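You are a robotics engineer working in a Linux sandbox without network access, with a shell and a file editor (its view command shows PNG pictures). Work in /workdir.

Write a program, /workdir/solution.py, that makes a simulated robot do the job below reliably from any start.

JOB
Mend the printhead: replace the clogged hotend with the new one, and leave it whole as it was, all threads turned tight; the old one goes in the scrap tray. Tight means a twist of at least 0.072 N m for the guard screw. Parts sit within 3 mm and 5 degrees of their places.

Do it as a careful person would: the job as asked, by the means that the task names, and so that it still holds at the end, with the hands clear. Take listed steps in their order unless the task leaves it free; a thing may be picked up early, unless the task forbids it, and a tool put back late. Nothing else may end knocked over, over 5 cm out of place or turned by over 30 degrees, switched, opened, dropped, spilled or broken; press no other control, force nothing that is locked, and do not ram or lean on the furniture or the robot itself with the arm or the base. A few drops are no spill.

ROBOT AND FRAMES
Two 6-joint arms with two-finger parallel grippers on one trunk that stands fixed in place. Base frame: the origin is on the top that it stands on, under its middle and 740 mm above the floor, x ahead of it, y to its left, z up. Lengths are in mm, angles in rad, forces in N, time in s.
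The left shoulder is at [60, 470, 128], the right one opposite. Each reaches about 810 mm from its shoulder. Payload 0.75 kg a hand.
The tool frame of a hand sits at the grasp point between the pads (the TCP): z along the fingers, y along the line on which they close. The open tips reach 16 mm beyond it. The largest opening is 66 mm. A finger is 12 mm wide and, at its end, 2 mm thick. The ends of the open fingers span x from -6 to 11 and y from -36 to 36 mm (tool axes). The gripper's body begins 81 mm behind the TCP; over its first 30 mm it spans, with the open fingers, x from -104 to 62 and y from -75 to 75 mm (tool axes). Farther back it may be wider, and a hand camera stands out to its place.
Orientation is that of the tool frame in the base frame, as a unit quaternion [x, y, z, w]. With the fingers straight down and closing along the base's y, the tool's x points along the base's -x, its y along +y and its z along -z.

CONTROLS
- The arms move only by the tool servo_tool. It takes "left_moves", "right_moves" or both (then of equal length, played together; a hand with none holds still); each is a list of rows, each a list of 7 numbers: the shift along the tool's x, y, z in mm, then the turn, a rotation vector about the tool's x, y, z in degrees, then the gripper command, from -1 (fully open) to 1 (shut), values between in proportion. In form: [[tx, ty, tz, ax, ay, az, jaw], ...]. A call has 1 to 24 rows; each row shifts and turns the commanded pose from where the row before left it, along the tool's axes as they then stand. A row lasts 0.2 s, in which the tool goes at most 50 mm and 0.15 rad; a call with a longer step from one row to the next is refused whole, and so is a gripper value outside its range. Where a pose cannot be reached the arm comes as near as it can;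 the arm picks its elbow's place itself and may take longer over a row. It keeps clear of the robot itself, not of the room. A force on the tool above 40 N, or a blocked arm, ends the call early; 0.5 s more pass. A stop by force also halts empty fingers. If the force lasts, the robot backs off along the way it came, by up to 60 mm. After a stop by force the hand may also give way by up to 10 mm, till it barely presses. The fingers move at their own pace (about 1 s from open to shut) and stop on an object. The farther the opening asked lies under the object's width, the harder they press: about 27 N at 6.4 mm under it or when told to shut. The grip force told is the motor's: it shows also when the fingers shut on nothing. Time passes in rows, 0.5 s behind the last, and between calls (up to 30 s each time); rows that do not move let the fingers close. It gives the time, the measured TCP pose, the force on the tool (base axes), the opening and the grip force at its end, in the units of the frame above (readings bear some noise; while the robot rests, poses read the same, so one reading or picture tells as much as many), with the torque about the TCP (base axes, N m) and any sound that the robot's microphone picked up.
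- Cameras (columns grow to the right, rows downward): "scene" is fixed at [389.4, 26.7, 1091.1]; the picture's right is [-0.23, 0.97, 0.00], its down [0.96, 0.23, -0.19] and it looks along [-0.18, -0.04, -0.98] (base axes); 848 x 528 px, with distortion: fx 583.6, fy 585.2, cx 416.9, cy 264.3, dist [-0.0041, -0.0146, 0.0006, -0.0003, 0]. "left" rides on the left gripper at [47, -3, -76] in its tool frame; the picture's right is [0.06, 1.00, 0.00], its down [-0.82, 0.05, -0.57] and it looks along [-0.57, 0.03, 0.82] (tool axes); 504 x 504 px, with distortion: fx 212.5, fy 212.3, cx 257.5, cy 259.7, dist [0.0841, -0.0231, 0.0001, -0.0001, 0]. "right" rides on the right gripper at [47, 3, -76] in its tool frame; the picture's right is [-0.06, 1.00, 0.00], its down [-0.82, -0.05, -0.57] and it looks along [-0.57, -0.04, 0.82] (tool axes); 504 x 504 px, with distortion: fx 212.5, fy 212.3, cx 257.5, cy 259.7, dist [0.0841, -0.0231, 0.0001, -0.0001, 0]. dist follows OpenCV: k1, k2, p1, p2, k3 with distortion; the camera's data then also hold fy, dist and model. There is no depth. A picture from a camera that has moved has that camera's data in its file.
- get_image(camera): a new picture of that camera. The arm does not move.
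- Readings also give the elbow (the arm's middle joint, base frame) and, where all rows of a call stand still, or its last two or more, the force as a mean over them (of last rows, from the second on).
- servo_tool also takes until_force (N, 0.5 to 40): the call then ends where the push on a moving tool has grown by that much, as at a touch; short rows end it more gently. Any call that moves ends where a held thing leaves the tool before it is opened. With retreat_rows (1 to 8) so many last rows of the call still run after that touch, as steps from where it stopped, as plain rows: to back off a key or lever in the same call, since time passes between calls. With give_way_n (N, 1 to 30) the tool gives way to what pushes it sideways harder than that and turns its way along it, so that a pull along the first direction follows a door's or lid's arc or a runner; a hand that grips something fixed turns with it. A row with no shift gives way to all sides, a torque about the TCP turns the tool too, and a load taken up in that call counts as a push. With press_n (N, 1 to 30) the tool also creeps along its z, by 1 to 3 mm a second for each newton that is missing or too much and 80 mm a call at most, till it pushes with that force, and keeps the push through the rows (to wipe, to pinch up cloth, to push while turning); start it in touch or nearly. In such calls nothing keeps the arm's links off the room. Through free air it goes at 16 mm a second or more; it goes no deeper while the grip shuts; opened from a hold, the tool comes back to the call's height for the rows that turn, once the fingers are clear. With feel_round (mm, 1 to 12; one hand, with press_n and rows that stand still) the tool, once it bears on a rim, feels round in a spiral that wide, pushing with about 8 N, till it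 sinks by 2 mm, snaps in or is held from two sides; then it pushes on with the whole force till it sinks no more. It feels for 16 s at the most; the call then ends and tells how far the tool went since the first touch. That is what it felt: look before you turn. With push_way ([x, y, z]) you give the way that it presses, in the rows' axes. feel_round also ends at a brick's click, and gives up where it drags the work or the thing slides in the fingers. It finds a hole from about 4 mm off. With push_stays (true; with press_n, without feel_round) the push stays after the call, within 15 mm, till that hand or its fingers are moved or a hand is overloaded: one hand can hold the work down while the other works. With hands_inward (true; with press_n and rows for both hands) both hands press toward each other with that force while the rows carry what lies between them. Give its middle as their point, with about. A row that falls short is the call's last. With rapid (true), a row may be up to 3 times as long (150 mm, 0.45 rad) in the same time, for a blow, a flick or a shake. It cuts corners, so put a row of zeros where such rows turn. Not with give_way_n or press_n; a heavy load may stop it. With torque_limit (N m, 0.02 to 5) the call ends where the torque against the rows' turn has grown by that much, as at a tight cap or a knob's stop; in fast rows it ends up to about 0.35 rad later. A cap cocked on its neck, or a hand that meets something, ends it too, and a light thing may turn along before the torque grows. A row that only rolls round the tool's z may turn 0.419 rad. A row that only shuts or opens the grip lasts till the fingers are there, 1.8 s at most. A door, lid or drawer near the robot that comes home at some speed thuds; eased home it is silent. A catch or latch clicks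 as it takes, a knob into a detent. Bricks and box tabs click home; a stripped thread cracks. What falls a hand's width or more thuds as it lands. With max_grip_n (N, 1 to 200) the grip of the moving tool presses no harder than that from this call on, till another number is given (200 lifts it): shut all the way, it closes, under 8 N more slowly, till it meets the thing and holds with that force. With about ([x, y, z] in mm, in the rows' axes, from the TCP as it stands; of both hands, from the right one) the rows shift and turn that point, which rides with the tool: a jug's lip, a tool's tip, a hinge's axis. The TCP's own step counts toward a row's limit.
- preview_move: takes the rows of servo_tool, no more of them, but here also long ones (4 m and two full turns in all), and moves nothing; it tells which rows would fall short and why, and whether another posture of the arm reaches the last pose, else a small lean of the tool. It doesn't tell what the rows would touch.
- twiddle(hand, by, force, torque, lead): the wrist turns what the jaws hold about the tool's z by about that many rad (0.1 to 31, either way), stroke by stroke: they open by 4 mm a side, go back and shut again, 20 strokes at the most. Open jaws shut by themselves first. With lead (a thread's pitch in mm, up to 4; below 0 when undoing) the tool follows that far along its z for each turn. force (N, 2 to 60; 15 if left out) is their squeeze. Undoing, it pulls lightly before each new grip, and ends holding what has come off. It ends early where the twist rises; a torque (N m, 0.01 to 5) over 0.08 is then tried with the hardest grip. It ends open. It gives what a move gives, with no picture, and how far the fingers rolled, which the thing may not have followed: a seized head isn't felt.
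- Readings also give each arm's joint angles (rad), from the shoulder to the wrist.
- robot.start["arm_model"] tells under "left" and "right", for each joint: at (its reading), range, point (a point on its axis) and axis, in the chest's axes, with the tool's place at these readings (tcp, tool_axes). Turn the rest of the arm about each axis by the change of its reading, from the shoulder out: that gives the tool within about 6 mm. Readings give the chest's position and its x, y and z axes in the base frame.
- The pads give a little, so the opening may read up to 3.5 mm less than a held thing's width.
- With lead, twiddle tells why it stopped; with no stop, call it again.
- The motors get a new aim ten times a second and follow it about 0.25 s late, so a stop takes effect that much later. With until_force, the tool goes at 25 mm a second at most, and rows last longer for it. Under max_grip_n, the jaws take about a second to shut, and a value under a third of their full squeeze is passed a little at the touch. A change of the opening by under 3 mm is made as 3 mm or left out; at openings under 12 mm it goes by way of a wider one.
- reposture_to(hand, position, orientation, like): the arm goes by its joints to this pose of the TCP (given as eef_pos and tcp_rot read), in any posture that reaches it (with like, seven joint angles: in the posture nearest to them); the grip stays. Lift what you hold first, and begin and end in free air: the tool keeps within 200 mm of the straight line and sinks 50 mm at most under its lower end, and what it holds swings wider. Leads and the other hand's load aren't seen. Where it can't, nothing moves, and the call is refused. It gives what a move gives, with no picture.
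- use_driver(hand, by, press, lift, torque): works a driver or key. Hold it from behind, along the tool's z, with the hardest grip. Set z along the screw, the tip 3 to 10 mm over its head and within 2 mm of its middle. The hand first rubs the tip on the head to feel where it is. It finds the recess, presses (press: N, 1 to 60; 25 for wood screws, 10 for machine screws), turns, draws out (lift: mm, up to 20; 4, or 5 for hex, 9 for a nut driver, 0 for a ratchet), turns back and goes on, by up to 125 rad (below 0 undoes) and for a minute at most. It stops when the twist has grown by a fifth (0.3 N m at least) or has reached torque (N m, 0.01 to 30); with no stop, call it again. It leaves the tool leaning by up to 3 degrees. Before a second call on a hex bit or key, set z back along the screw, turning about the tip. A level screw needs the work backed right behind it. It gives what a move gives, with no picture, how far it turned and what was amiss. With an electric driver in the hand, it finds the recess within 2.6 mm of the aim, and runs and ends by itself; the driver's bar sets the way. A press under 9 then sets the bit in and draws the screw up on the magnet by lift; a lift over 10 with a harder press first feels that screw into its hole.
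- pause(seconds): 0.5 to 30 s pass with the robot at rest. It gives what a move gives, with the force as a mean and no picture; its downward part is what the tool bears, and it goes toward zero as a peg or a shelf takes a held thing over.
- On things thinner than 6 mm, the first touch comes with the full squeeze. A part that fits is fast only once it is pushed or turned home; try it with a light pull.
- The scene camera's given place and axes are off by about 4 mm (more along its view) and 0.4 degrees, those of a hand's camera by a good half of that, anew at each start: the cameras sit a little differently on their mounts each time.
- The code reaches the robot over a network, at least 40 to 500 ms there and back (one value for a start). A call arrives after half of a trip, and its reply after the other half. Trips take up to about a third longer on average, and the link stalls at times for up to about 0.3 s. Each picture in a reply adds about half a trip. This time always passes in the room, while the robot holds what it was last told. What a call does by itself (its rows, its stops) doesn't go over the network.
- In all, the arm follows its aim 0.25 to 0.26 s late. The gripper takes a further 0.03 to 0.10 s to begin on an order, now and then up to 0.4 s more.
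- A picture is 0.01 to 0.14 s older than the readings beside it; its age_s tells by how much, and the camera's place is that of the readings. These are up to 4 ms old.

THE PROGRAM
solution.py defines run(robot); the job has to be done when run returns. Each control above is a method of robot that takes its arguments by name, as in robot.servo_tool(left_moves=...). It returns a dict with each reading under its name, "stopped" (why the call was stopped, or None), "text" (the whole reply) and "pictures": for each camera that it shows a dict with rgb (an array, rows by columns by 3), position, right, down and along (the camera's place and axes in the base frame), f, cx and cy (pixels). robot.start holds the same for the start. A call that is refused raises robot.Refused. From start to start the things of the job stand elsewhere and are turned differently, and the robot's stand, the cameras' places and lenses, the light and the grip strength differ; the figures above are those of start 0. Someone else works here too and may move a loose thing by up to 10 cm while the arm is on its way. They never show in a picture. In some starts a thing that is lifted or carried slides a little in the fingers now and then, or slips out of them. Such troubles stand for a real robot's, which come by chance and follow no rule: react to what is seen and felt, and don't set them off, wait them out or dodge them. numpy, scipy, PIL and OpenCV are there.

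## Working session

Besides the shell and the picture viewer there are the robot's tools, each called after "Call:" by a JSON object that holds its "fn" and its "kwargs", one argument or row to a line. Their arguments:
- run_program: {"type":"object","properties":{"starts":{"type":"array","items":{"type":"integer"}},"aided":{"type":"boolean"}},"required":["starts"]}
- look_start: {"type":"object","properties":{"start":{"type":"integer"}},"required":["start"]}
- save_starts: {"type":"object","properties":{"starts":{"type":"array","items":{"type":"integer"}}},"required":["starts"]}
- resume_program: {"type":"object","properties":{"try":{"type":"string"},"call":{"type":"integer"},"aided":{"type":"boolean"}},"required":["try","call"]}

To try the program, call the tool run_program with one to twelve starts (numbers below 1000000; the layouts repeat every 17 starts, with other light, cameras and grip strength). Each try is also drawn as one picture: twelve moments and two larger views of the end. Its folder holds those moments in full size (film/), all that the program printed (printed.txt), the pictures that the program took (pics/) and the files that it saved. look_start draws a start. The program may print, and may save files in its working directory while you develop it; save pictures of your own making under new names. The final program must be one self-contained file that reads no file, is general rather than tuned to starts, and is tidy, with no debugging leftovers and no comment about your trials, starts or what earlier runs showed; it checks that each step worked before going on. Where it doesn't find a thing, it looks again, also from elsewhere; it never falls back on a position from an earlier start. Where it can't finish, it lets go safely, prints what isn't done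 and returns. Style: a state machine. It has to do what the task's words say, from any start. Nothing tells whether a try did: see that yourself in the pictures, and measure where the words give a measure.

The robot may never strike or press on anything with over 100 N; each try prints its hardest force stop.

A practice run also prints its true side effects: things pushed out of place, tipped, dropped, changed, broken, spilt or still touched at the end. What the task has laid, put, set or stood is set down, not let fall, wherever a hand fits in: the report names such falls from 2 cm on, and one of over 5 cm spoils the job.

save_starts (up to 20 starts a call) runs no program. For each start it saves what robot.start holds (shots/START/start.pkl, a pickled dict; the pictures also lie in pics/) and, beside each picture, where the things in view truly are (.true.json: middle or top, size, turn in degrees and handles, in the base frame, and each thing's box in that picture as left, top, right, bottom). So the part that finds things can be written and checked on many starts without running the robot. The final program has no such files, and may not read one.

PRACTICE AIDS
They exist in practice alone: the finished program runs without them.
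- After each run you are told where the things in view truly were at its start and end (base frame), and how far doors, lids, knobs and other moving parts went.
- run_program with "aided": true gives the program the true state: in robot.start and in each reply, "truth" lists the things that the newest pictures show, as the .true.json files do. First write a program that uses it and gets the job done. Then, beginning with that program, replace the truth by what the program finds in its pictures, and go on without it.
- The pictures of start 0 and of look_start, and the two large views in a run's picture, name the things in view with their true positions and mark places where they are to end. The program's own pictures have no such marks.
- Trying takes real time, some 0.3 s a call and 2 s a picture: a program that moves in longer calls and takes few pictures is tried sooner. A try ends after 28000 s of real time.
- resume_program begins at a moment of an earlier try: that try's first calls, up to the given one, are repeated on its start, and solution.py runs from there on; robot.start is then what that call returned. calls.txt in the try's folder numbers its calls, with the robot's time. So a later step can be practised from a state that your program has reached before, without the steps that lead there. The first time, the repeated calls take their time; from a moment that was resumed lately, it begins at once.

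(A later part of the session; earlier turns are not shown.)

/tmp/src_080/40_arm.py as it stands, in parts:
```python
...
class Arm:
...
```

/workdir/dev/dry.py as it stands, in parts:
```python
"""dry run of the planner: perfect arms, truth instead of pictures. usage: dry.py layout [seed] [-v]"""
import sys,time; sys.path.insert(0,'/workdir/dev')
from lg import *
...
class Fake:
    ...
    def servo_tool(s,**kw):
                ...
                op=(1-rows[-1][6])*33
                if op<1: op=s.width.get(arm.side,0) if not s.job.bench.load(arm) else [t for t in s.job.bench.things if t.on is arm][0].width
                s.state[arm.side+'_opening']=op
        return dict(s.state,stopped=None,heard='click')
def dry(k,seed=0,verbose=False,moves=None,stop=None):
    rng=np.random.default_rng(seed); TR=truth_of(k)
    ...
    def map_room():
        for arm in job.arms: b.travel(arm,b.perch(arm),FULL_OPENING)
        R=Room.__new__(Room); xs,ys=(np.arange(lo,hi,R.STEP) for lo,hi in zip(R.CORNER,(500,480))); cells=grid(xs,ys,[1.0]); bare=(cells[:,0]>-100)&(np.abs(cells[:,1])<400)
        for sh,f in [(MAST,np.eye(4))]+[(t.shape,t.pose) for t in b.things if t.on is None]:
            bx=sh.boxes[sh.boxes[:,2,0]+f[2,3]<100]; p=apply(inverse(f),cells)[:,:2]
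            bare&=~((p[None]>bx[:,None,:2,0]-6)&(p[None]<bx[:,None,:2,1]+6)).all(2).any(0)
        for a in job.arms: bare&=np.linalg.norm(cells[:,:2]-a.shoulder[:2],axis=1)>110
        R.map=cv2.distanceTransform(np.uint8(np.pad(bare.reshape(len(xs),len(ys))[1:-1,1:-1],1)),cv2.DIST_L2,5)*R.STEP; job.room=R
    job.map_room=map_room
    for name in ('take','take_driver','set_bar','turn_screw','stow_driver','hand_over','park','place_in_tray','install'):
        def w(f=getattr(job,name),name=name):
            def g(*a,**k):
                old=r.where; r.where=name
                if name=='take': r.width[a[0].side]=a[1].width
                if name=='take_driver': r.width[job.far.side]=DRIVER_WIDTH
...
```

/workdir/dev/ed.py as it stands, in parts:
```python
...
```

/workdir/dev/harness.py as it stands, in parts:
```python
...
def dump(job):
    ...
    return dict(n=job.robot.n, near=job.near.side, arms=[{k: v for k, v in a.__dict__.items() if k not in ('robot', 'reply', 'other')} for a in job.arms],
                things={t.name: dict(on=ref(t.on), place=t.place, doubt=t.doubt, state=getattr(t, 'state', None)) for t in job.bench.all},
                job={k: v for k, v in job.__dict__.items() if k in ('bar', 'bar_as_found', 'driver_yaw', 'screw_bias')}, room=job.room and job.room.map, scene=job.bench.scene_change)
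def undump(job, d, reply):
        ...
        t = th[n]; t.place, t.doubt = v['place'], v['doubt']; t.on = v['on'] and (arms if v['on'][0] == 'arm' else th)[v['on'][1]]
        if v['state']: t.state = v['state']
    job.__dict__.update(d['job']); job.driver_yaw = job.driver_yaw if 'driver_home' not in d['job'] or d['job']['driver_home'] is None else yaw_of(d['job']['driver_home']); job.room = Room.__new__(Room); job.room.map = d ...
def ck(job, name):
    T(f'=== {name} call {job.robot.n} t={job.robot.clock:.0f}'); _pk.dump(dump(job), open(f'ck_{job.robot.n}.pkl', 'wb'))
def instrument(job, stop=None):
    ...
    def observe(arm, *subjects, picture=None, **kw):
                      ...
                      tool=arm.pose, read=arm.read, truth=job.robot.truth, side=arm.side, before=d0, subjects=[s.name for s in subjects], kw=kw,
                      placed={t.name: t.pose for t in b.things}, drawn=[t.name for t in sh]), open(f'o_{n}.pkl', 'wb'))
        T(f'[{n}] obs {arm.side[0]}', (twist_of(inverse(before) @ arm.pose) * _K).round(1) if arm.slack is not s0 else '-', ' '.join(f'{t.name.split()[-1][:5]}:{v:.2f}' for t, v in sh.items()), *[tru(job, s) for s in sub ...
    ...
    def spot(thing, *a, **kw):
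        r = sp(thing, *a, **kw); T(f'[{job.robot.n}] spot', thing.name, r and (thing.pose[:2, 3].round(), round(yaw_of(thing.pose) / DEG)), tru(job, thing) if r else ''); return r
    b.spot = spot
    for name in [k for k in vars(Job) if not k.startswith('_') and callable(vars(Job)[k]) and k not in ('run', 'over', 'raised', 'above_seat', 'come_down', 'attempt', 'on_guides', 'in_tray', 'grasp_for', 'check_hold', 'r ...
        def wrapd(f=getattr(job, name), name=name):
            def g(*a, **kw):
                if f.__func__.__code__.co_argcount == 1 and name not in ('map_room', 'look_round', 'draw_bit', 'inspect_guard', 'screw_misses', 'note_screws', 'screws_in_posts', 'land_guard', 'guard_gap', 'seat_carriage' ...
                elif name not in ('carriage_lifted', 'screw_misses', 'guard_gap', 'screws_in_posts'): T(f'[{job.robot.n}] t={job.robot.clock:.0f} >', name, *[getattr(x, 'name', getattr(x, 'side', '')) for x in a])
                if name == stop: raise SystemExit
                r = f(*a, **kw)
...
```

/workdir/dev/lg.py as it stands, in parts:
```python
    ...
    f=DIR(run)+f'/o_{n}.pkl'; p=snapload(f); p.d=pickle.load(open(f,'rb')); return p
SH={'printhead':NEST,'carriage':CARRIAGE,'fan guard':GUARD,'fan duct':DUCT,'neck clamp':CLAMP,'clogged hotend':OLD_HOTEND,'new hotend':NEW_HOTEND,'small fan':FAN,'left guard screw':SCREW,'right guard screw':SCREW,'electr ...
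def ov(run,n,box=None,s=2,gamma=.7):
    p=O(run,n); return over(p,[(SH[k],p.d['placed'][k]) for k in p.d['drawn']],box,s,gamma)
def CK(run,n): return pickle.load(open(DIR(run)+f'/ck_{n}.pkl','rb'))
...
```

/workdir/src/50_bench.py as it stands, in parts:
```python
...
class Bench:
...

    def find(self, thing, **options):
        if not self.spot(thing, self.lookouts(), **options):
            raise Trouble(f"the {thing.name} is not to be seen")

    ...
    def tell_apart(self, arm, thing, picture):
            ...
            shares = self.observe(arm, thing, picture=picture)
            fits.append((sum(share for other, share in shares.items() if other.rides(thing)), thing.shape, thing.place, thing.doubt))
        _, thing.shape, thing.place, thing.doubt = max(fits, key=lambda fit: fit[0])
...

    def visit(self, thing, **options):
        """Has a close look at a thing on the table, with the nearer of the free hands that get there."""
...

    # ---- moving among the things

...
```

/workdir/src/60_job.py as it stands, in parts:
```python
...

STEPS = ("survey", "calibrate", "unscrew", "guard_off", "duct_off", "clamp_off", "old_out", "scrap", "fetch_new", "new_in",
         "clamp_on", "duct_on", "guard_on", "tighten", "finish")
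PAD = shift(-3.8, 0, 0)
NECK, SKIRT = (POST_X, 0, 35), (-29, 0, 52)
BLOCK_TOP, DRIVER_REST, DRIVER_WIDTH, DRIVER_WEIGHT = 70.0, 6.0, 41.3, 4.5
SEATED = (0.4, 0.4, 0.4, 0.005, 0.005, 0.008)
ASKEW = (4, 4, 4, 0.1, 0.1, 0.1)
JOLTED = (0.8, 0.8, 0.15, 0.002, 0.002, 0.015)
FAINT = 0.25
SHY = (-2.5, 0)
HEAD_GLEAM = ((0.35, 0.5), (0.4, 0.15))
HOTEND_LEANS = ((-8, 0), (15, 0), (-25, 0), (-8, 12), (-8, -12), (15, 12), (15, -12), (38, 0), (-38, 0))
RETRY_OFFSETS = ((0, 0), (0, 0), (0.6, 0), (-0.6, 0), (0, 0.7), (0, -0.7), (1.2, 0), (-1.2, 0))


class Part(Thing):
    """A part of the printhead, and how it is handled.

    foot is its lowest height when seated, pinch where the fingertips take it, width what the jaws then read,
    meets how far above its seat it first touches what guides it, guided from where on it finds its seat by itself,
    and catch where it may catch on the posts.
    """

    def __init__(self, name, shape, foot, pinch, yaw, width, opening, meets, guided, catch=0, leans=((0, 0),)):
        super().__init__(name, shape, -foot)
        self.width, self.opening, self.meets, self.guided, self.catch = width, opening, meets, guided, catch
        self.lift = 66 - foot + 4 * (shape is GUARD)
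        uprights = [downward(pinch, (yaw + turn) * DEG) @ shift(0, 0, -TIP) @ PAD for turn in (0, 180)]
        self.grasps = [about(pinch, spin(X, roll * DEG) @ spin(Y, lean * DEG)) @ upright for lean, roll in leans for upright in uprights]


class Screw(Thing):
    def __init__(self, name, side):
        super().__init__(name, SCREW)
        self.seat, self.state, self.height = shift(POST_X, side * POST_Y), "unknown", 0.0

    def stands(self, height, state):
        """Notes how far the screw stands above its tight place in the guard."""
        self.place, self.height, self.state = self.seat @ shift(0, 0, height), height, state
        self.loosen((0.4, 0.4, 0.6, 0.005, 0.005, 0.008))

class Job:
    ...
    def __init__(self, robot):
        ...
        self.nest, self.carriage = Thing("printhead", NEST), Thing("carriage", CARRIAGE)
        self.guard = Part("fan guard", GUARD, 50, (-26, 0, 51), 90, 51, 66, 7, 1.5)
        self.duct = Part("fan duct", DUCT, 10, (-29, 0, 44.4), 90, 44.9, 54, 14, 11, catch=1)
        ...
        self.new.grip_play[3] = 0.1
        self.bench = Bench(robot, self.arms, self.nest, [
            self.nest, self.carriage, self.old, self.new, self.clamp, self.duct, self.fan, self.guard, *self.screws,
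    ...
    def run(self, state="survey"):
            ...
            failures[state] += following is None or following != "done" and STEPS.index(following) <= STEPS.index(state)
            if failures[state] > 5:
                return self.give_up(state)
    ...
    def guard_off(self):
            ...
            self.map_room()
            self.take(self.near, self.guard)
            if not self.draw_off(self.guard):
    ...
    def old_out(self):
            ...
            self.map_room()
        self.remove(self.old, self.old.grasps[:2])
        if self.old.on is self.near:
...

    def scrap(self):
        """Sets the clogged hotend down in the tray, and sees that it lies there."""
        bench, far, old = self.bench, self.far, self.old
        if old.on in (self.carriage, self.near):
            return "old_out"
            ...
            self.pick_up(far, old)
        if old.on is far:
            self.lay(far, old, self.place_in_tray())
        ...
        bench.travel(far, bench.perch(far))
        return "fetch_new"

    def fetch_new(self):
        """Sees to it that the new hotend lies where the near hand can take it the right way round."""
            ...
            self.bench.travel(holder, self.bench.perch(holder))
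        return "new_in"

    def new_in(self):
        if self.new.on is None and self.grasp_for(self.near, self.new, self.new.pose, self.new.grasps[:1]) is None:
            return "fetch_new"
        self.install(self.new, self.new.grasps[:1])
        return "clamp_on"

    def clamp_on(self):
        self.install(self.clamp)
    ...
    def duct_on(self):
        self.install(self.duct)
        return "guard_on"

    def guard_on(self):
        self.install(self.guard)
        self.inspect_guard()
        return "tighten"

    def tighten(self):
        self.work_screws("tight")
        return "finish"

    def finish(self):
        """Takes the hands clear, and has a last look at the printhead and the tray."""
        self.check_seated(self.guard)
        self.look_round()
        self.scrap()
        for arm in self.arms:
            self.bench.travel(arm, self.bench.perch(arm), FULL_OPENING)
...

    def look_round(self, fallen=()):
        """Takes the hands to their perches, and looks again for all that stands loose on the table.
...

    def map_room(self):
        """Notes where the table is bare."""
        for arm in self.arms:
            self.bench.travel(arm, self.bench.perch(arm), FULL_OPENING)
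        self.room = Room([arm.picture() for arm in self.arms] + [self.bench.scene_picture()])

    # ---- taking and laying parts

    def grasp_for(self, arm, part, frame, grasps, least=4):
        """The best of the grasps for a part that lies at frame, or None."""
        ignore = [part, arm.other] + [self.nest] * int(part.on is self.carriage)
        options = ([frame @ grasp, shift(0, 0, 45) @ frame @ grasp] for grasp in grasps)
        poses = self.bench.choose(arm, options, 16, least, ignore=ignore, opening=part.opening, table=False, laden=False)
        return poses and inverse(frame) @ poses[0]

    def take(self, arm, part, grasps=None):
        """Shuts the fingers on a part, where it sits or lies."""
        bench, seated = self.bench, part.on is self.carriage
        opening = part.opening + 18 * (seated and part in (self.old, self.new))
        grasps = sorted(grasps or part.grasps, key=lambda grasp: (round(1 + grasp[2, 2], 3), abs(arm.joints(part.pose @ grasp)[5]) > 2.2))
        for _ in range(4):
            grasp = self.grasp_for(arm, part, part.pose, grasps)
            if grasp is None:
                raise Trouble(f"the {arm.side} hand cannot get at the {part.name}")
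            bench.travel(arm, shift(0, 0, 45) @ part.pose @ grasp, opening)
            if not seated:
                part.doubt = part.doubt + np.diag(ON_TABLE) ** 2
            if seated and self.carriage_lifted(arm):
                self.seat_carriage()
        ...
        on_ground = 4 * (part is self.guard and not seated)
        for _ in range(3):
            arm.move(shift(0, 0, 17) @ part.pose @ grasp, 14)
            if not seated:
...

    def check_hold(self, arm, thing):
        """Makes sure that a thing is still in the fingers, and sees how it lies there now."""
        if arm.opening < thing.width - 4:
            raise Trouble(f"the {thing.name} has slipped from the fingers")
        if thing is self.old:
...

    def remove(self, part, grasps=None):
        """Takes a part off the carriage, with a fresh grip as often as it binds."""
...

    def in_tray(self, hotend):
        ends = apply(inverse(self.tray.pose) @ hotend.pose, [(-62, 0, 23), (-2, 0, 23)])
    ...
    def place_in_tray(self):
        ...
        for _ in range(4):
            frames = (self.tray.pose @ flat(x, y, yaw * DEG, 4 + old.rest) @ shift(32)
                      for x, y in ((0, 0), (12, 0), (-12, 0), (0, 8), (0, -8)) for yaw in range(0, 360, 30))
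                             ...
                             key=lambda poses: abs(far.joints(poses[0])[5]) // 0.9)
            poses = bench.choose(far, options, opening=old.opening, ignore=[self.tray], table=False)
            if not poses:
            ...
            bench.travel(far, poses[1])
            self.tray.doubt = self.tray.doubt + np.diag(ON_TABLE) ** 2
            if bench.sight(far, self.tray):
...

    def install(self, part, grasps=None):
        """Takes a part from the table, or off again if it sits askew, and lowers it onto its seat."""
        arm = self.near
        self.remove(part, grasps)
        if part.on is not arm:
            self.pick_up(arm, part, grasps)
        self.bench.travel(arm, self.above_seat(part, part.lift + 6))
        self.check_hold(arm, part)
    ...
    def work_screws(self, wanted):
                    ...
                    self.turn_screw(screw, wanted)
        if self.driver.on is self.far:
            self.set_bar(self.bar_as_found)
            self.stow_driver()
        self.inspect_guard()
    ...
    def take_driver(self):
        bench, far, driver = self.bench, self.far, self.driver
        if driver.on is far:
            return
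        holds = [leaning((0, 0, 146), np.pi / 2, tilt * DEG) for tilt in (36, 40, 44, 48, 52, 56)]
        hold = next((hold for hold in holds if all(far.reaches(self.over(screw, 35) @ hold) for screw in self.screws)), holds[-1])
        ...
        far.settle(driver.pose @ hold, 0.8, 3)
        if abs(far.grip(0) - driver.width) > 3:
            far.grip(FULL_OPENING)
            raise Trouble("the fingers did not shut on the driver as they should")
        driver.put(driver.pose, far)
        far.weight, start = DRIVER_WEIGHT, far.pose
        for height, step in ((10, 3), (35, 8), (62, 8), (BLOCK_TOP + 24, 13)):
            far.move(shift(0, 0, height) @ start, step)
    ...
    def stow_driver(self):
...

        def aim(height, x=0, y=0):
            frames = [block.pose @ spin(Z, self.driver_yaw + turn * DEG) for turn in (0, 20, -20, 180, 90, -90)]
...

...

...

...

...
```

```bash
cd /workdir; cat > /tmp/e1.py <<'EOF'
import sys; sys.path.insert(0,'/workdir/dev')
from ed import *
between('60','STEPS = (','class Screw(Thing)','''STEPS = ("survey", "calibrate", "unscrew", "guard_off", "duct_off", "clamp_off", "old_out", "scrap",
         "new_in", "clamp_on", "duct_on", "fan_on", "guard_on", "tighten", "finish")
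PAD = shift(-3.8, 0, 0)
NECK, SKIRT = (POST_X, 0, 35), (-29, 0, 52)
BLOCK_TOP, DRIVER_REST = 70.0, 6.0
SEATED = (0.4, 0.4, 0.4, 0.005, 0.005, 0.008)
ASKEW = (4, 4, 4, 0.1, 0.1, 0.1)
JOLTED = (0.8, 0.8, 0.15, 0.002, 0.002, 0.015)
FAINT = 0.25
SHY = (-2.5, 0)
HEAD_GLEAM = ((0.35, 0.5), (0.4, 0.15))
HOTEND_LEANS = ((-8, 0), (15, 0), (-25, 0), (-8, 12), (-8, -12), (15, 12), (15, -12), (38, 0), (-38, 0))
RETRY_OFFSETS = ((0, 0), (0, 0), (0.6, 0), (-0.6, 0), (0, 0.7), (0, -0.7), (1.2, 0), (-1.2, 0))


def pinches(point, yaw, turns):
    """Grasps with the fingertips at a point: the upright hand, either way round, after each of the turns about it."""
    return [about(point, turn) @ downward(point, (yaw + half) * DEG) @ shift(0, 0, -TIP) @ PAD
            for turn in turns for half in (0, 180)]


class Hold:
    """A way to hold a piece: the hand's poses on it, what the jaws then read, and how far they open for it.

    The piece is taken as it lies in start, and set down as in end.
    """

    def __init__(self, grasps, width, opening, start, end):
        self.grasps, self.width, self.opening, self.start, self.end = grasps, width, opening, start, end
        self.upright = start[2, 2] > 0.99

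    def fits(self, frame):
        return self.start[2, :3] @ frame[2, :3] > 0.9

    def off(self, tool, way):
        """The hand drawn back: straight up from an upright piece, along the fingers from any other."""
        return shift(0, 0, way) @ tool if self.upright else tool @ shift(0, 0, -way)


class Piece(Thing):
    """A thing that is handled. Of its holds the better ones come first; hold is the one that was used last."""

    def __init__(self, name, shape, rest, grasps, width, opening, counts=(2,), weight=0.0):
        super().__init__(name, shape, rest)
        self.holds = [Hold(grasps[:count], width, opening, self.lies[0], self.lies[0]) for count in counts]
        self.hold, self.weight = self.holds[0], weight

    def may_topple(self, axis, lying, pinch, width, tilts, left):
        """Adds a hold for the piece toppled about an axis. The angles, in degrees, are the piece's as it lies,
        the hand's as it takes it, and the piece's as it is let go."""
        start, end = (self.shape.resting(spin(axis, angle * DEG)) for angle in (lying, left))
        grasps = pinches(pinch, 90 * axis[0], [spin(axis, (tilt - lying) * DEG) for tilt in tilts])
        self.holds.append(Hold(grasps, width, min(width + 18, FULL_OPENING), start, end))
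        if not any(self.holds[-1].fits(lie) for lie in self.lies):
            self.lies.append(start)


class Part(Piece):
    """A part of the printhead.

    foot is its lowest height when seated, meets how far above its seat it first touches what guides it,
    guided from where on it finds its seat by itself, and catch where it may catch on the posts.
    """

    def __init__(self, name, shape, foot, grasps, width, opening, meets, guided, catch=0, counts=(2,)):
        super().__init__(name, shape, -foot, grasps, width, opening, counts)
        self.meets, self.guided, self.catch = meets, guided, catch
        self.lift = 66 - foot + 4 * (shape is GUARD)


def make_hotend(name, shape):
    """Only its first grasp leaves the posts room when it goes in; the leaning ones are for tight places."""
    grasps = pinches((-31, 0, 19), 180, [spin(X, roll * DEG) @ spin(Y, lean * DEG) for lean, roll in HOTEND_LEANS])
    hotend = Part(name, shape, 12, grasps, 20.8, 38, 7, 4, counts=(1, 2, 6, 14, 18))
    hotend.grip_play[3] = 0.1
    return hotend


def make_duct():
    """It is held by the rim round the fan; if it has toppled, by its fins or across its plate."""
    duct = Part("fan duct", DUCT, 10, pinches((-29, 0, 44.4), 90, [np.eye(4)]), 44.9, 54, 14, 11, catch=1)
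    duct.guises = [(DUCT, about(DUCT.mark, spin(Z, turn))) for turn in (0, np.pi)]
    duct.may_topple(Y, 62, (-37.5, 0, 15.5), 39.5, (2, -5), 12)
    duct.may_topple(Y, -78.5, (-25, 0, 16), 39.5, (-8, 0), -22)
    duct.may_topple(Y, -180, (-31, 0, 22), 39.5, (-45,), -82)
    for side in (1, -1):
        duct.may_topple(X, 59 * side, (-26, -2 * side, 39.5), 51.5, np.multiply((14, 24, 4), side), 0)
        duct.may_topple(X, 180 * side, (-26, -2 * side, 43), 51.5, (40 * side,), 78 * side)
    duct.may_topple(Y, 180, (-31, 0, 22), 39.5, (0,), 180)
    return duct


def make_fan():
    fan = Part("small fan", FAN_HUB, 44, pinches((-29, 0, 49.5), 90, [np.eye(4)]), 39.5, 54, 4, 2)
    fan.guises = [(FAN, about(FAN.mark, spin(X, turn))) for turn in (0, np.pi)]
    for lying, height, tilts, left in ((90, 50.5, (45, 52), 0), (180, 48, (45,), 90), (90, 49, (0,), 90)):
        for axis, side in itertools.product((X, Y), (1, -1)):
            fan.may_topple(axis, lying * side, (-29, 0, height), 39.5, np.multiply(tilts, side), left * side)
    return fan


def make_driver():
    """Where it lies, the slanting holds let it be stood in its block, and the others serve to lay it elsewhere."""
    driver = Piece("electric driver", DRIVER, DRIVER_REST, [], 41.3, FULL_OPENING, weight=4.5)
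    for tilts, height in (((42, 34), 143), ((0,), 152)):
        for axis, side in itertools.product((X, Y), (1, -1)):
            driver.may_topple(axis, 90 * side, height * Z + 11 * side * np.cross(axis, Z), 41.3, np.multiply(tilts, side), 90 * side)
    for hold in driver.holds[1:5]:
        hold.grasps = [grasp for grasp in hold.grasps if grasp[2, 0] < 0]
    return driver


''')
between('60','        self.guard = Part("fan guard"','        self.bench = Bench(','''        self.guard = Part("fan guard", GUARD, 50, pinches((-26, 0, 51), 90, [np.eye(4)]), 51, 66, 7, 1.5)
        self.clamp = Part("neck clamp", CLAMP, 29.3, pinches(NECK, 90, [np.eye(4)]), 12.7, 30, 22, 19, catch=5)
        self.old, self.new = make_hotend("clogged hotend", OLD_HOTEND), make_hotend("new hotend", NEW_HOTEND)
        self.duct, self.fan, self.driver = make_duct(), make_fan(), make_driver()
        self.screws = [Screw("left guard screw", 1), Screw("right guard screw", -1)]
        self.block, self.tray, self.leaflet = Thing("tool block", BLOCK), Thing("scrap tray", TRAY), Thing("leaflet", LEAFLET)
''')
sub('60','if failures[state] > 5:','if failures[state] > 7:')
between('60','        self.remove(self.old, self.old.grasps[:2])','    def scrap(self)','''        self.remove(self.old, self.old.holds[1])
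        return "scrap"

''')
between('60','        if old.on in (self.carriage, self.near):','        if old.on is far:','''        if old.on is self.carriage:
            return "old_out"
        if old.on is not None or not self.in_tray(old):
            self.fetch(far, old, old.holds[-1:])
''')
between('60','        return "fetch_new"\n\n    def fetch_new','    def clamp_on','''        return "new_in"

    def new_in(self):
        self.install(self.new)
        return "clamp_on"

''')
sub('60','''        self.install(self.duct)
        return "guard_on"
''','''        self.install(self.duct)
        return "fan_on"

    def fan_on(self):
        """The fan has stayed on the duct, unless that has had a fall."""
        bench, fan = self.bench, self.fan
        if fan.place is None or fan.on is self.duct:
            fan.shape = FAN_HUB
            fan.put(self.duct.pose, self.duct, (1, 1, 0.4, 0.005, 0.005, 0.008))
            if bench.observe(self.near, fan)[fan] > 0.6 or bench.observe(bench.face(fan), fan)[fan] > 0.6:
                fan.put(self.duct.pose, self.duct, SEATED)
                return "guard_on"
            self.lose_fan()
            bench.find(fan)
        self.install(fan)
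        fan.put(self.duct.pose, self.duct)
        return "fan_on"
''')
between('60','    def look_round(self','    # ---- taking and laying parts','''    def map_room(self):
        """Takes the hands to their perches, and notes where the table is bare. Gives the pictures."""
        bench = self.bench
        perched = [arm for arm in (self.far, self.near)
                   if bench.travel(arm, bench.perch(arm), None if bench.load(arm) else FULL_OPENING, must=False)]
        pictures = [arm.picture() for arm in perched] + [bench.scene_picture()]
        self.room = Room(pictures)
        return pictures

    def look_round(self):
        """Looks again for all that stands loose on the table.

        A part that has fallen over the printhead, and does not show beside it, is taken to lie on the carriage.
        """
        bench, pictures = self.bench, self.map_room()
        if self.leaflet.place is None:
            bench.spot(self.leaflet, pictures)
        loose = [thing for thing in (self.block, self.driver, self.tray, self.guard, self.duct, self.clamp, self.new, self.old, self.fan)
                 if (thing.on is None or thing.fallen) and (thing is not self.fan or thing.place is not None)]
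        missing = [thing for thing in loose if not bench.spot(thing, pictures, None if thing.place is None else 150)]
        for thing in loose:
            if thing.fallen and thing is not self.driver and (np.abs(apply(inverse(self.nest.pose), thing.middle)[:2]) < (72, 55)).all():
                frame = level(thing.pose, 0) if thing is self.new and thing not in missing else self.carriage.pose
                thing.put(frame, self.carriage, SEATED if thing is self.old else ASKEW)
            elif thing in missing and thing.vague:
                bench.find(thing, must=thing.place is None)

''')
between('60','    def grasp_for(self','    def check_hold(self','''    def grasp_for(self, arm, piece, frame, hold, least=4):
        """The best grasp of a hold for a piece that lies at frame, or None."""
        ignore = [piece, arm.other] + [self.nest] * int(piece.on is self.carriage)
        grasps = sorted(hold.grasps, key=lambda grasp: (round(1 + (hold.start @ grasp)[2, 2], 3), abs(arm.joints(frame @ grasp)[5]) > 2.2))
        options = ([frame @ grasp, hold.off(frame @ grasp, 45)] for grasp in grasps)
        poses = self.bench.choose(arm, options, 16, least, ignore=ignore, opening=hold.opening, table=False, laden=False)
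        return poses and inverse(frame) @ poses[0]

    def way_to_take(self, arms, piece, frame, holds, least):
        """The first hand and hold that get at a piece which lies at frame, or None."""
        return next(((arm, hold) for hold in holds for arm in arms
                     if hold.fits(frame) and self.grasp_for(arm, piece, frame, hold, least) is not None), None)

    def take(self, arm, piece, hold):
        """Shuts the fingers on a piece, where it sits or lies."""
        bench, seated = self.bench, piece.on is self.carriage
        for other in self.held(arm):
            self.park(other, arm)
        opening = hold.opening + 18 * (seated and piece in (self.old, self.new))
        for _ in range(4):
            grasp = self.grasp_for(arm, piece, piece.pose, hold) if hold.fits(piece.pose) else None
            if grasp is None:
                raise Trouble(f"the {arm.side} hand cannot get at the {piece.name}")
            bench.travel(arm, hold.off(piece.pose @ grasp, 45), opening)
            if not seated:
                piece.widen(ON_TABLE)
            if seated and self.carriage_lifted(arm):
                self.seat_carriage()
            elif seated or bench.sight(arm, piece):
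                break
        else:
            raise Trouble(f"the {piece.name} does not stay in one place")
        on_ground = 4 * (piece is self.guard and not seated)
        for _ in range(3):
            arm.move(hold.off(piece.pose @ grasp, 17), 14)
            if not seated:
                piece.loosen((1.5, 1.5, 1, 0.006, 0.006, 0.03))
            if bench.observe(arm, piece)[piece] < 0.45 and not seated:
                raise Trouble(f"the {piece.name} is gone from under the hand")
            if not seated:
                piece.place[2, 3] += max(0, apply(piece.grounded(piece.pose), piece.shape.mark)[2] - 1.5 - piece.middle[2])
            target = shift(0, 0, on_ground) @ piece.pose @ grasp
            arm.settle(target, 1.2 if on_ground else 0.7, 5, (0, 0, TIP), (hold.off(target, 10) - target)[:3, 3])
            if on_ground:
                arm.nudge(-2 * Z, -4 * Z)
            if abs(arm.grip(0) - hold.width) < 2.5:
                return self.note_grip(arm, piece, hold)
            arm.grip(opening)
        if not seated:
            piece.loosen(SPOTTED)
        raise Trouble(f"the fingers did not shut on the {piece.name} as they should")

    def note_grip(self, arm, piece, hold):
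        piece.put(piece.pose, arm, piece.grip_play * IN_HAND)
        piece.hold, piece.fallen, arm.weight = hold, False, piece.weight

    def held(self, arm):
        return [thing for thing in self.bench.things if thing.on is arm]

    def fetch(self, taker, piece, wanted):
        """Gets a piece into a hand by one of the wanted holds. If need be, it is first turned over or laid elsewhere."""
        bench, arms = self.bench, (self.near, self.far)

        def suits(frame):
            frame = piece.grounded(frame)
            if any(hold.fits(frame) for hold in wanted):
                return self.way_to_take([taker], piece, frame, wanted, 14)
            return self.way_to_take(arms, piece, frame, [hold for hold in piece.holds if not hold.fits(hold.end)], 14)

        for _ in range(5):
            if piece.on is None:
                if piece.vague or piece.fallen:
                    bench.visit(piece, least=FAINT if piece is self.old else 0.5)
                holds = [hold for hold in piece.holds if hold.fits(piece.pose)]
                ways = (self.way_to_take(able, piece, piece.pose, choice, least)
                        for able, choice, least in (([taker], wanted, 9), (arms, holds[:-1], 9), ([taker], wanted, 4), (arms, holds, 4)))
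                arm, hold = next(filter(None, ways), (taker, wanted[0]))
                if arm is not taker or hold not in wanted:
                    self.map_room()
                self.take(arm, piece, hold)
                arm.move(shift(0, 0, 35) @ arm.pose, 12)
                self.check_hold(arm, piece)
            holder = piece.on
            if holder is taker and piece.hold in wanted:
                return
            yaws = yaw_of(holder.pose) - yaw_of(piece.hold.end @ inverse(piece.place)) + np.array([0, 45, -45, 90, -90, 135, -135, 180]) * DEG
            self.lay(holder, piece, self.free_spot(holder, piece, (self.nest.middle[0], 0), yaws, suits))
            bench.sight(holder, piece)
            if holder is not taker:
                bench.travel(holder, bench.perch(holder))
        raise Trouble(f"the {piece.name} does not come to lie as it should")

''')
sub('60','if arm.opening < thing.width - 4:\n            raise','if arm.opening < thing.hold.width - 4:\n            raise')
between('60','    def remove(self, part','    def in_tray(self','''    def remove(self, part, hold=None):
        """Takes a part off the carriage, with a fresh grip as often as it binds."""
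        for _ in range(6):
            if part.on is not self.carriage:
                return
            self.take(self.near, part, hold or part.holds[0])
            self.draw_off(part)
        if part.on is self.carriage:
            raise Trouble(f"the {part.name} does not come off")

    def let_go(self, arm, piece, frame, on=None):
        arm.weight = 0.0
        arm.ease()
        arm.grip(piece.hold.opening)
        piece.put(frame, on, SEATED if on is self.carriage else ON_TABLE)
        piece.fallen = not piece.hold.upright
        arm.move(piece.hold.off(arm.pose, 45), 12)

    def lay(self, arm, piece, frame):
        """Sets a piece down at a pose, feeling for the ground."""
        def aim(height):
            return shift(0, 0, height) @ frame @ inverse(piece.place)

        self.bench.travel(arm, aim(45))
        self.check_hold(arm, piece)
        arm.move(aim(7), 13)
        for height in (-1, -3.5, -6):
            before = arm.pose[2, 3]
            arm.move(aim(height), 2.5, touch=True)
            if arm.pose[2, 3] - aim(height)[2, 3] > 1.8 or before - arm.pose[2, 3] < 0.7:
                break
        if arm.pose[2, 3] - aim(0)[2, 3] > 8:
            raise Trouble(f"something is in the way under the {piece.name}")
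        self.let_go(arm, piece, shift(0, 0, frame[2, 3] - piece.hold.end[2, 3]) @ piece.grounded(piece.pose))

    def free_spot(self, arm, piece, towards, yaws, suits=lambda frame: True):
        """A place on the bare table, as near to a point as may be, for the piece that a hand holds."""
        hold, tool = piece.hold, inverse(piece.place)
        fingers = np.array([(0, side * (hold.opening / 2 + 8), TIP) for side in (1, -1)])
        footprint = np.vstack([piece.shape.points, apply(tool, fingers)])
        lie = shift(*-apply(hold.end @ tool, (0, 0, TIP))[:2]) @ hold.end
        waiting = [thing.middle[:2] for thing in (self.new, self.old) if thing.on is None]
        cells = grid(np.arange(-150, 450, 15), np.arange(-420, 421, 15))
        cells = cells[self.room(cells) > 14]

        def options():
            for cell in cells[np.argsort(np.linalg.norm(cells - towards, axis=1))][:500]:
                for yaw in yaws:
                    frame = flat(*cell, yaw) @ lie
                    points = apply(frame, footprint)
                    if self.room(points).min() > 13 and all(np.linalg.norm(points[:, :2] - other, axis=1).min() > 75 for other in waiting):
                        poses = [frame @ tool, shift(0, 0, 50) @ frame @ tool, hold.off(frame @ tool, 45)]
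                        if all(map(arm.reaches, poses)) and suits(frame):
                            yield poses

        poses = self.bench.choose(arm, options(), 26, 8, opening=hold.opening, table=False)
        if not poses:
            raise Trouble(f"no room on the table for the {piece.name}")
        return poses[0] @ piece.place

    def park(self, piece, arm):
        """Lays the piece that a hand holds on the table, on that hand's side of the printhead."""
        if piece.on is arm:
            side = unit(arm.shoulder[:2] - self.nest.middle[:2])
            yaws = yaw_of(self.nest.pose) + np.array([0, 45, -45, 90, -90] + [135, -135, 180] * (not piece.hold.upright)) * DEG
            self.lay(arm, piece, self.free_spot(arm, piece, apply(self.nest.pose, GUARD.mark)[:2] + 130 * side, yaws))
            self.bench.sight(arm, piece)

''')
sub('60','flat(x, y, yaw * DEG, 4 + old.rest) @ shift(32)','flat(x, y, yaw * DEG, 4) @ old.lies[0] @ shift(3)')
sub('60','opening=old.opening, ignore=[self.tray]','opening=old.hold.opening, ignore=[self.tray]')
sub('60','self.tray.doubt = self.tray.doubt + np.diag(ON_TABLE) ** 2','self.tray.widen(ON_TABLE)')
sub('60','''    def install(self, part, grasps=None):''','''    def install(self, part):''')
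sub('60','''        self.remove(part, grasps)
        if part.on is not arm:
            self.pick_up(arm, part, grasps)
''','''        self.remove(part)
        self.fetch(arm, part, part.holds[:1])
''')
sub('60','self.take(self.near, self.guard)','self.take(self.near, self.guard, self.guard.holds[0])')
# driver
sub('60','''        if self.driver.on is self.far:
            self.set_bar(self.bar_as_found)
''','''        if self.driver.on is not None or self.driver.fallen or self.bar[1] != self.bar_as_found:
            self.take_driver()
            self.set_bar(self.bar_as_found)
''')
sub('60','''        if driver.on is far:
            return
        holds = [''','''        if driver.on is far and driver.hold.upright:
            return
        if driver.toppled or driver.on is not None:
            self.fetch(far, driver, driver.holds[1:5])
            self.stow_driver()
        holds = [''')
sub('60','abs(far.grip(0) - driver.width) > 3','abs(far.grip(0) - driver.holds[0].width) > 3')
sub('60','''        driver.put(driver.pose, far)
        far.weight, start = DRIVER_WEIGHT, far.pose
''','''        self.note_grip(far, driver, driver.holds[0])
        start = far.pose
''')
between('60','''        def aim(height, x=0, y=0):
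            frames = [block.pose''','''        for _ in range(3):
            poses = bench.choose(far, ([aim(BLOCK_TOP + 26''','''        ways = ([block.pose @ flat(0, 0, self.driver_yaw + turn * DEG, height) @ inverse(driver.place) for height in (0, BLOCK_TOP + 26)]
                for turn in (0, 20, -20, 180, 45, -45, 135, -135, 90, -90))
        poses = bench.choose(far, ways, 2, -10, ignore=[self.near], opening=FULL_OPENING, laden=False)
        yaw = yaw_of(inverse(block.pose) @ poses[0] @ driver.place) if poses else self.driver_yaw

        def aim(height, x=0, y=0):
            return block.pose @ spin(Z, yaw) @ shift(x, y, height) @ inverse(driver.place)

''')
between('60','    def recover(self):','    def on_guides','''    def recover(self):
        """Notes what the hands have lost, takes them clear, and looks at everything anew."""
        for arm in self.arms:
            arm.ease()
            for piece in self.held(arm):
                if arm.opening < piece.hold.width - 4:
                    self.note_fall(arm, piece)
                elif isinstance(piece, Part) and self.on_guides(piece):
                    self.let_go(arm, piece, self.carriage.pose, self.carriage)
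        for arm in (self.near, self.far):
            self.back_off(arm)
        self.look_round()

    def note_fall(self, arm, piece):
        """The duct may leave its fan in the fingers, and the new hotend may come to lie on another side."""
        fan, arm.weight = self.fan, 0.0
        if fan.on is piece:
            frame = fan.pose
            self.lose_fan()
            if abs(arm.opening - fan.holds[0].width) < 2.5:
                fan.put(frame)
                self.note_grip(arm, fan, fan.holds[0])
        if piece is self.new:
            piece.guises = [(NEW_HOTEND, np.eye(4)), (ROLLED_HOTEND, np.eye(4))]
        piece.put(piece.grounded(piece.pose), doubt=SPOTTED)
        piece.fallen = True

    def lose_fan(self):
        self.fan.shape, self.fan.on, self.fan.place, self.fan.fallen = FAN, None, None, True

''')
sub('60','''            for thing in [thing for thing in self.bench.things if thing.on is arm]:
                for _ in range(3):''','''            for thing in self.held(arm):
                for _ in range(3):''')
# bench
sub('50','''    def find(self, thing, **options):
        if not self.spot(thing, self.lookouts(), **options):''','''    def find(self, thing, must=True, **options):
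        if not self.spot(thing, self.lookouts(), **options) and must:''')
between('50','    def visit(self','    # ---- moving among','''    def face(self, thing):
        """Brings the camera of the nearer of the free hands that get there before a thing, and gives that arm."""
        for arm in sorted(self.arms, key=lambda arm: norm(arm.shoulder - thing.middle)):
            views = ([arm.facing(thing.middle, turn, tilt, distance)]
                     for distance in (180, 230, 290) for tilt in (10, 30) for turn in (0, 40, -40))
            poses = None if self.load(arm) else self.choose(arm, views, 35, 15, ignore=[arm.other])
            if poses and self.travel(arm, poses[0], FULL_OPENING, must=False):
                return arm
        raise Trouble(f"no clear view of the {thing.name}")

    def visit(self, thing, **options):
        """Has a close look at a thing on the table."""
        self.sight(self.face(thing), thing, **options)

''')
sub('50','''            fits.append((sum(share for other, share in shares.items() if other.rides(thing)), thing.shape, thing.place, thing.doubt))''',
'''            merit = sum(share for other, share in shares.items() if other.rides(thing)) - 0.1 * thing.toppled
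            fits.append((merit, thing.shape, thing.place, thing.doubt))''')
EOF
python3 /tmp/e1.py && cat src/*.py > /tmp/all.py && python3 -m pyflakes /tmp/all.py; grep -n "\.grasps\|\.rest\b\|\.opening\|\.width" src/60_job.py | grep -v "hold\.\|arm\.opening" ; sed -n 90,130p dev/dry.py; head -12 dev/sn.py
```

```text
33:        self.grasps, self.width, self.opening, self.start, self.end = grasps, width, opening, start, end
828:        if abs(far.grip(0) - driver.holds[0].width) > 3:
                if name=='take_driver': r.width[job.far.side]=DRIVER_WIDTH
                
                if verbose: print(' >',name,*[getattr(x,'name',getattr(x,'side','')) for x in a])
                try: return f(*a,**k)
                finally:
                    r.where=old
                    if name=='hand_over': r.notes.append('ho:'+a[0].name[:3]+str(a[0].middle[:2].round()))
            return g
        setattr(job,name,w())
    state='survey'; count=0
    try:
        while state!='done' and state!=stop:
            if verbose: print(state)
            state=getattr(job,state)(); count+=1
            if count>30: raise Trouble('loop')
        res='ok'
    except Trouble as t:
        tb=traceback.extract_tb(sys.exc_info()[2]); res=f'FAIL {state}: {t} '+'>'.join(f.name for f in tb if f.name not in('g','dry'))
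    return job,r,res
if __name__=='__main__':
    ks=eval(sys.argv[1]); ks=[ks] if isinstance(ks,int) else ks; seeds=eval(sys.argv[2]) if len(sys.argv)>2 else [0]
    for k in ks:
        for seed in seeds:
            t=time.time(); job,r,res=dry(k,seed,'-v' in sys.argv); print(k,seed,res,r.n,'%.0fs %.0fcpu'%(r.clock,time.time()-t),*r.notes[:5],flush=True)
import pickle,sys,glob
sys.path.insert(0,'/workdir/dev')
for f in sorted(glob.glob('/workdir/src/*.py')): exec(open(f).read())
from crop import crop,sheet
np.set_printoptions(suppress=True,linewidth=200,precision=2)
def snapload(f):
    d=pickle.load(open(f,'rb')); p=Picture.__new__(Picture); p.rgb=d['rgb'].astype(np.float32); p.log=np.log(cv2.GaussianBlur(p.rgb,(0,0),0.8)+8)
    p.camera=d['cam']; p.focal=d['focal']; p.centre=d['centre']; p.dist=d['dist']; p.clear=d['clear'].astype(np.float32); p.tool=d['tool']; p.read=d['read']; p.truth=d['truth']; return p
def on_plane(p,px,F,axis,val):
    """pixel -> point in frame F on the plane coordinate[axis]=val"""
    o=apply(inverse(F),p.camera[:3,3]); r=p.rays(px)@F[:3,:3]
    return o+r*((val-o[axis])/r[:,axis:axis+1])
python3.13: No module named pyflakes
```

```bash
cd /workdir; cat > /tmp/e2.py <<'EOF'
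import sys; sys.path.insert(0,'/workdir/dev')
from ed import *
D='/workdir/dev/dry.py'
sub(D,"if t.on is arm][0].width","if t.on is arm][0].hold.width")
sub(D,"r.width[a[0].side]=a[1].width","r.width[a[0].side]=a[2].width; r.notes.append(f'{a[0].side[0]}:{a[1].name[-6:]}{a[1].holds.index(a[2])}') if a[2] is not a[1].holds[0] else 0")
sub(D,"r.width[job.far.side]=DRIVER_WIDTH","r.width[job.far.side]=41.3")
sub(D,"'hand_over',","")
sub(D,"        for arm in job.arms: b.travel(arm,b.perch(arm),FULL_OPENING)\n","        for arm in job.arms: b.travel(arm,b.perch(arm),None if b.load(arm) else FULL_OPENING)\n")
sub(D,"""            bx=sh.boxes[sh.boxes[:,2,0]+f[2,3]<100]; p=apply(inverse(f),cells)[:,:2]
""","""            if f[2,2]<.9:
                pts=apply(f,sh.points)[:,:2]; bare&=np.linalg.norm(cells[:,None,:2]-pts,axis=2).min(1)>14; continue
            bx=sh.boxes[sh.boxes[:,2,0]+f[2,3]<100]; p=apply(inverse(f),cells)[:,:2]
""")
sub(D,"R.STEP; job.room=R\n","R.STEP; job.room=R; return []\n")
sub(D,"def dry(k,seed=0,verbose=False,moves=None,stop=None):","def dry(k,seed=0,verbose=False,moves=None,stop=None,hook=None):")
sub(D,"            if verbose: print(state)\n","            if verbose: print(state)\n            if hook: hook(job,state)\n")
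sub(D,"*r.notes[:5]","*r.notes[:7]")
H='/workdir/dev/harness.py'
sub(H,"state=getattr(t, 'state', None))","state=getattr(t, 'state', None), fallen=t.fallen, unproven=t.unproven, shape=[k for k, v in globals().items() if v is t.shape][0], hold=t.holds.index(t.hold) if hasattr(t, 'holds') else None)")
sub(H,"        if v['state']: t.state = v['state']\n","        if v['state']: t.state = v['state']\n        if 'fallen' in v: t.fallen, t.unproven, t.shape = v['fallen'], v['unproven'], globals()[v['shape']]\n        if v.get('hold') is not None: t.hold = t.holds[v['hold']]\n")
sub(H,"'grasp_for', 'check_hold',","'grasp_for', 'way_to_take', 'held', 'note_grip', 'check_hold',")
sub(H,"'seat_carriage', 'place_in_tray')","'seat_carriage', 'place_in_tray', 'lose_fan')")
sub(H,"*[getattr(x, 'name', getattr(x, 'side', '')) for x in a])\n                if name == stop","*[getattr(x, 'name', getattr(x, 'side', '')) for x in a], *([a[1].holds.index(a[2])] if name == 'take' else []))\n                if name == stop")
sub(H,"round(yaw_of(thing.pose) / DEG)), tru","round(yaw_of(thing.pose) / DEG), thing.pose[2, :3].round(1)), tru")
sub(H,"placed={t.name: t.pose for t in b.things},","placed={t.name: t.pose for t in b.things}, shapes={t.name: [k for k, v in globals().items() if v is t.shape][0] for t in b.things},")
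L='/workdir/dev/lg.py'
sub(L,"'small fan':FAN,","'small fan':FAN_HUB,")
sub(L,"[(SH[k],p.d['placed'][k])","[(globals()[p.d['shapes'][k]] if 'shapes' in p.d else SH[k],p.d['placed'][k])")
EOF
python3 /tmp/e2.py
cat > dev/lint.py <<'EOF'
import ast,builtins,glob,re,collections
s=''.join(open(f).read() for f in sorted(glob.glob('/workdir/src/*.py'))); t=ast.parse(s)
stored={n.id for n in ast.walk(t) if isinstance(n,ast.Name) and isinstance(n.ctx,ast.Store)}|{n.name for n in ast.walk(t) if isinstance(n,(ast.FunctionDef,ast.ClassDef))}|{a.arg for a in ast.walk(t) if isinstance(a,ast.arg)}|{(a.asname or a.name) for n in ast.walk(t) if isinstance(n,(ast.Import,ast.ImportFrom)) for a in n.names}|{n.name for n in ast.walk(t) if isinstance(n,ast.ExceptHandler)}
print('undefined',{n.id for n in ast.walk(t) if isinstance(n,ast.Name) and n.id not in stored and not hasattr(builtins,n.id)})
loads=collections.Counter([n.id for n in ast.walk(t) if isinstance(n,ast.Name) and isinstance(n.ctx,ast.Load)]+[n.attr for n in ast.walk(t) if isinstance(n,ast.Attribute) and isinstance(n.ctx,ast.Load)]+[n.value for n in ast.walk(t) if isinstance(n,ast.Constant) and isinstance(n.value,str)])
defs={n.name for n in ast.walk(t) if isinstance(n,(ast.FunctionDef,ast.ClassDef))}|{n.attr for n in ast.walk(t) if isinstance(n,ast.Attribute) and isinstance(n.ctx,ast.Store)}|{n.id for n in ast.walk(t) if isinstance(n,ast.Name) and isinstance(n.ctx,ast.Store)}
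print('unused',sorted(d for d in defs if not loads[d] and not d.startswith('_')))
own={n.attr for n in ast.walk(t) if isinstance(n,ast.Attribute) and isinstance(n.ctx,ast.Load) and isinstance(n.value,ast.Name) and n.value.id in('self','bench','arm','near','far','part','piece','thing','driver','hold','picture','guard','screw')}
print('attrs',own-defs)
print('lines',s.count('\n'),'long>130',sum(len(l)>130 for l in s.split('\n')))
EOF
python3 dev/lint.py; cd dev; time python3 dry.py "range(17)" "[0]"
```

```text
undefined set()
unused []
attrs set()
lines 2425 long>130 18
0 0 ok 273 520s 4cpu r:hotend1 l:hotend4 r:hotend3
1 0 ok 279 552s 4cpu l:hotend1 r:hotend4
2 0 ok 276 527s 4cpu l:hotend1 r:hotend4
3 0 ok 265 528s 6cpu r:hotend1 l:hotend4
4 0 ok 278 563s 7cpu l:hotend1 r:hotend4 l:hotend3
5 0 ok 274 528s 4cpu l:hotend1 r:hotend4
6 0 ok 276 535s 5cpu l:hotend1 r:hotend4 l:hotend1
7 0 ok 264 513s 4cpu l:hotend1 r:hotend4
8 0 ok 259 519s 5cpu l:hotend1 r:hotend4
9 0 ok 262 502s 9cpu l:hotend1 r:hotend4
10 0 ok 262 497s 6cpu l:hotend1 r:hotend4
11 0 ok 264 527s 5cpu l:hotend1 r:hotend4
12 0 ok 273 526s 4cpu l:hotend1 r:hotend4 l:hotend2
13 0 ok 262 513s 4cpu l:hotend1 r:hotend4
14 0 ok 282 553s 5cpu l:hotend1 r:hotend4 r:hotend2
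15 0 ok 261 506s 4cpu l:hotend1 r:hotend4
16 0 ok 263 516s 4cpu l:hotend1 r:hotend4
real	1m26.272s
user	1m26.241s
sys	0m0.124s
```

```bash
cd /workdir/dev; cat > dryt.py <<'EOF'
from dry import *
def scatter_on_table(job,th,lie,centre,spread,rng):
    job.map_room(); th.on=th.place=None; job.map_room()
    for _ in range(999):
        f=flat(*(centre+rng.normal(0,spread,2)),rng.uniform(-np.pi,np.pi))@lie
        if job.room(apply(f,th.shape.points)).min()>3: break
    th.put(f,doubt=SPOTTED); th.fallen=True
    return f'{th.name[-4:]}{lie[2,:3].round(1)}@{th.middle[:2].round()}'
what=sys.argv[1]; ok=n=0
for k in eval(sys.argv[2]):
    for seed in eval(sys.argv[3]):
        rng=np.random.default_rng(seed*100+k); done=[]
        def hook(job,state):
            if done: return
            if what=='duct' and state=='duct_on':
                c=(job.duct.middle[:2]+job.nest.middle[:2])/2; job.lose_fan(); job.robot.notes.clear(); done.append(scatter_on_table(job,job.duct,job.duct.lies[1+(seed+k)%5],c,45,rng))
            if what=='fan' and state=='fan_on':
                c=job.nest.middle[:2]; job.lose_fan(); job.robot.notes.clear(); done.append(scatter_on_table(job,job.fan,job.fan.lies[(seed+k)%2*4+1],c,70,rng))
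            if what=='driver' and state=='tighten':
                c=(job.block.pose[:2,3]+job.nest.middle[:2])/2; job.robot.notes.clear(); done.append(scatter_on_table(job,job.driver,job.driver.lies[1+(seed+k)%4],c,60,rng))
        t=time.time(); job,r,res=dry(k,seed,'-v' in sys.argv,hook=hook,stop={'duct':'guard_on','fan':'guard_on'}.get(what)); n+=1; ok+=res=='ok'
        print(k,seed,*done,res[:150],'%.0fcpu'%(time.time()-t),*r.notes[:7],flush=True)
print(ok,n)
EOF
(timeout 550 python3 dryt.py duct "range(17)" "[1]" > /tmp/a.txt 2>&1 &  timeout 550 python3 dryt.py driver "range(17)" "[1]" > /tmp/b.txt 2>&1; wait); cat /tmp/a.txt /tmp/b.txt
```

```text
0 1 duct[1.  0.  0.2]@[  79. -307.] FAIL duct_on: the right hand cannot get at the fan duct duct_on>install>fetch>take 4cpu
1 1 duct[ 0.  0. -1.]@[  5. 177.] FAIL duct_on: no room on the table for the fan duct duct_on>install>fetch>free_spot 8cpu l:n duct7
2 1 duct[0.  0.9 0.5]@[222. 235.] ok 5cpu l:n duct4
3 1 duct[ 0.  -0.9  0.5]@[  -3. -218.] FAIL duct_on: no room on the table for the fan duct duct_on>install>fetch>free_spot 9cpu r:n duct6
4 1 duct[-0.9  0.   0.5]@[-21. 147.] FAIL duct_on: no room on the table for the fan duct duct_on>install>fetch>free_spot 8cpu l:n duct1
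5 1 duct[1.  0.  0.2]@[219. 186.] ok 7cpu l:n duct2
6 1 duct[ 0.  0. -1.]@[  6. 124.] FAIL duct_on: no room on the table for the fan duct duct_on>install>fetch>free_spot 9cpu l:n duct3
7 1 duct[0.  0.9 0.5]@[229. 274.] ok 4cpu l:n duct4
8 1 duct[ 0.  -0.9  0.5]@[ -7. 181.] FAIL duct_on: no room on the table for the fan duct duct_on>install>fetch>free_spot 5cpu l:n duct6
9 1 duct[-0.9  0.   0.5]@[231. 187.] FAIL duct_on: no room on the table for the fan duct duct_on>install>fetch>free_spot 12cpu l:n duct1
10 1 duct[1.  0.  0.2]@[217. 192.] ok 8cpu l:n duct2
11 1 duct[ 0.  0. -1.]@[-23. 104.] FAIL duct_on: no room on the table for the fan duct duct_on>install>fetch>free_spot 9cpu l:n duct7
12 1 duct[0.  0.9 0.5]@[ 59. 227.] ok 5cpu l:n duct4
13 1 duct[ 0.  -0.9  0.5]@[306. 160.] FAIL duct_on: no room on the table for the fan duct duct_on>install>fetch>free_spot 6cpu l:n duct6
14 1 duct[-0.9  0.   0.5]@[234. 191.] FAIL duct_on: no room on the table for the fan duct duct_on>install>fetch>free_spot 6cpu l:n duct1
15 1 duct[1.  0.  0.2]@[215. 218.] FAIL duct_on: no room on the table for the fan duct duct_on>install>fetch>free_spot 5cpu l:n duct2
16 1 duct[ 0.  0. -1.]@[  3. 187.] ok 10cpu l:n duct3 l:n duct2
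6 17
0 1 iver[ 0. -1.  0.]@[141.  74.] ok 6cpu r:driver6 l:driver2
1 1 iver[-1.  0.  0.]@[ 162. -182.] ok 5cpu r:driver3
2 1 iver[1. 0. 0.]@[140. -95.] ok 6cpu l:driver8 r:driver4
3 1 iver[0. 1. 0.]@[141.  79.] ok 7cpu r:driver5 l:driver1
4 1 iver[ 0. -1.  0.]@[138.  62.] FAIL tighten: no room on the table for the electric driver tighten>work_screws>take_driver>fetch>free_spot 8cpu l:driver6
5 1 iver[-1.  0.  0.]@[268. -55.] ok 5cpu r:driver3
6 1 iver[1. 0. 0.]@[152. -26.] FAIL tighten: no room on the table for the electric driver tighten>work_screws>take_driver>fetch>free_spot 6cpu l:driver8
7 1 iver[0. 1. 0.]@[251. -98.] ok 5cpu r:driver1
8 1 iver[ 0. -1.  0.]@[306. -61.] ok 4cpu r:driver2
9 1 iver[-1.  0.  0.]@[  86. -120.] FAIL tighten: no room on the table for the electric driver tighten>work_screws>take_driver>fetch>free_spot 10cpu r:driver7
10 1 iver[1. 0. 0.]@[324. -96.] ok 7cpu r:driver8 r:driver4
11 1 iver[0. 1. 0.]@[128. -63.] ok 6cpu l:driver5 r:driver1
12 1 iver[ 0. -1.  0.]@[165. -16.] ok 5cpu r:driver2
13 1 iver[-1.  0.  0.]@[ 244. -122.] FAIL tighten: the right hand cannot get at the electric driver tighten>work_screws>take_driver>fetch>take 4cpu r:driver1
14 1 iver[1. 0. 0.]@[ 155. -107.] FAIL tighten: no room on the table for the electric driver tighten>work_screws>take_driver>fetch>free_spot 5cpu r:driver8
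15 1 iver[0. 1. 0.]@[215. -25.] ok 6cpu l:driver5 r:driver1
16 1 iver[ 0. -1.  0.]@[ 230. -119.] FAIL tighten: the right hand cannot get at the electric driver tighten>work_screws>take_driver>fetch>take 3cpu r:driver1
11 17
```

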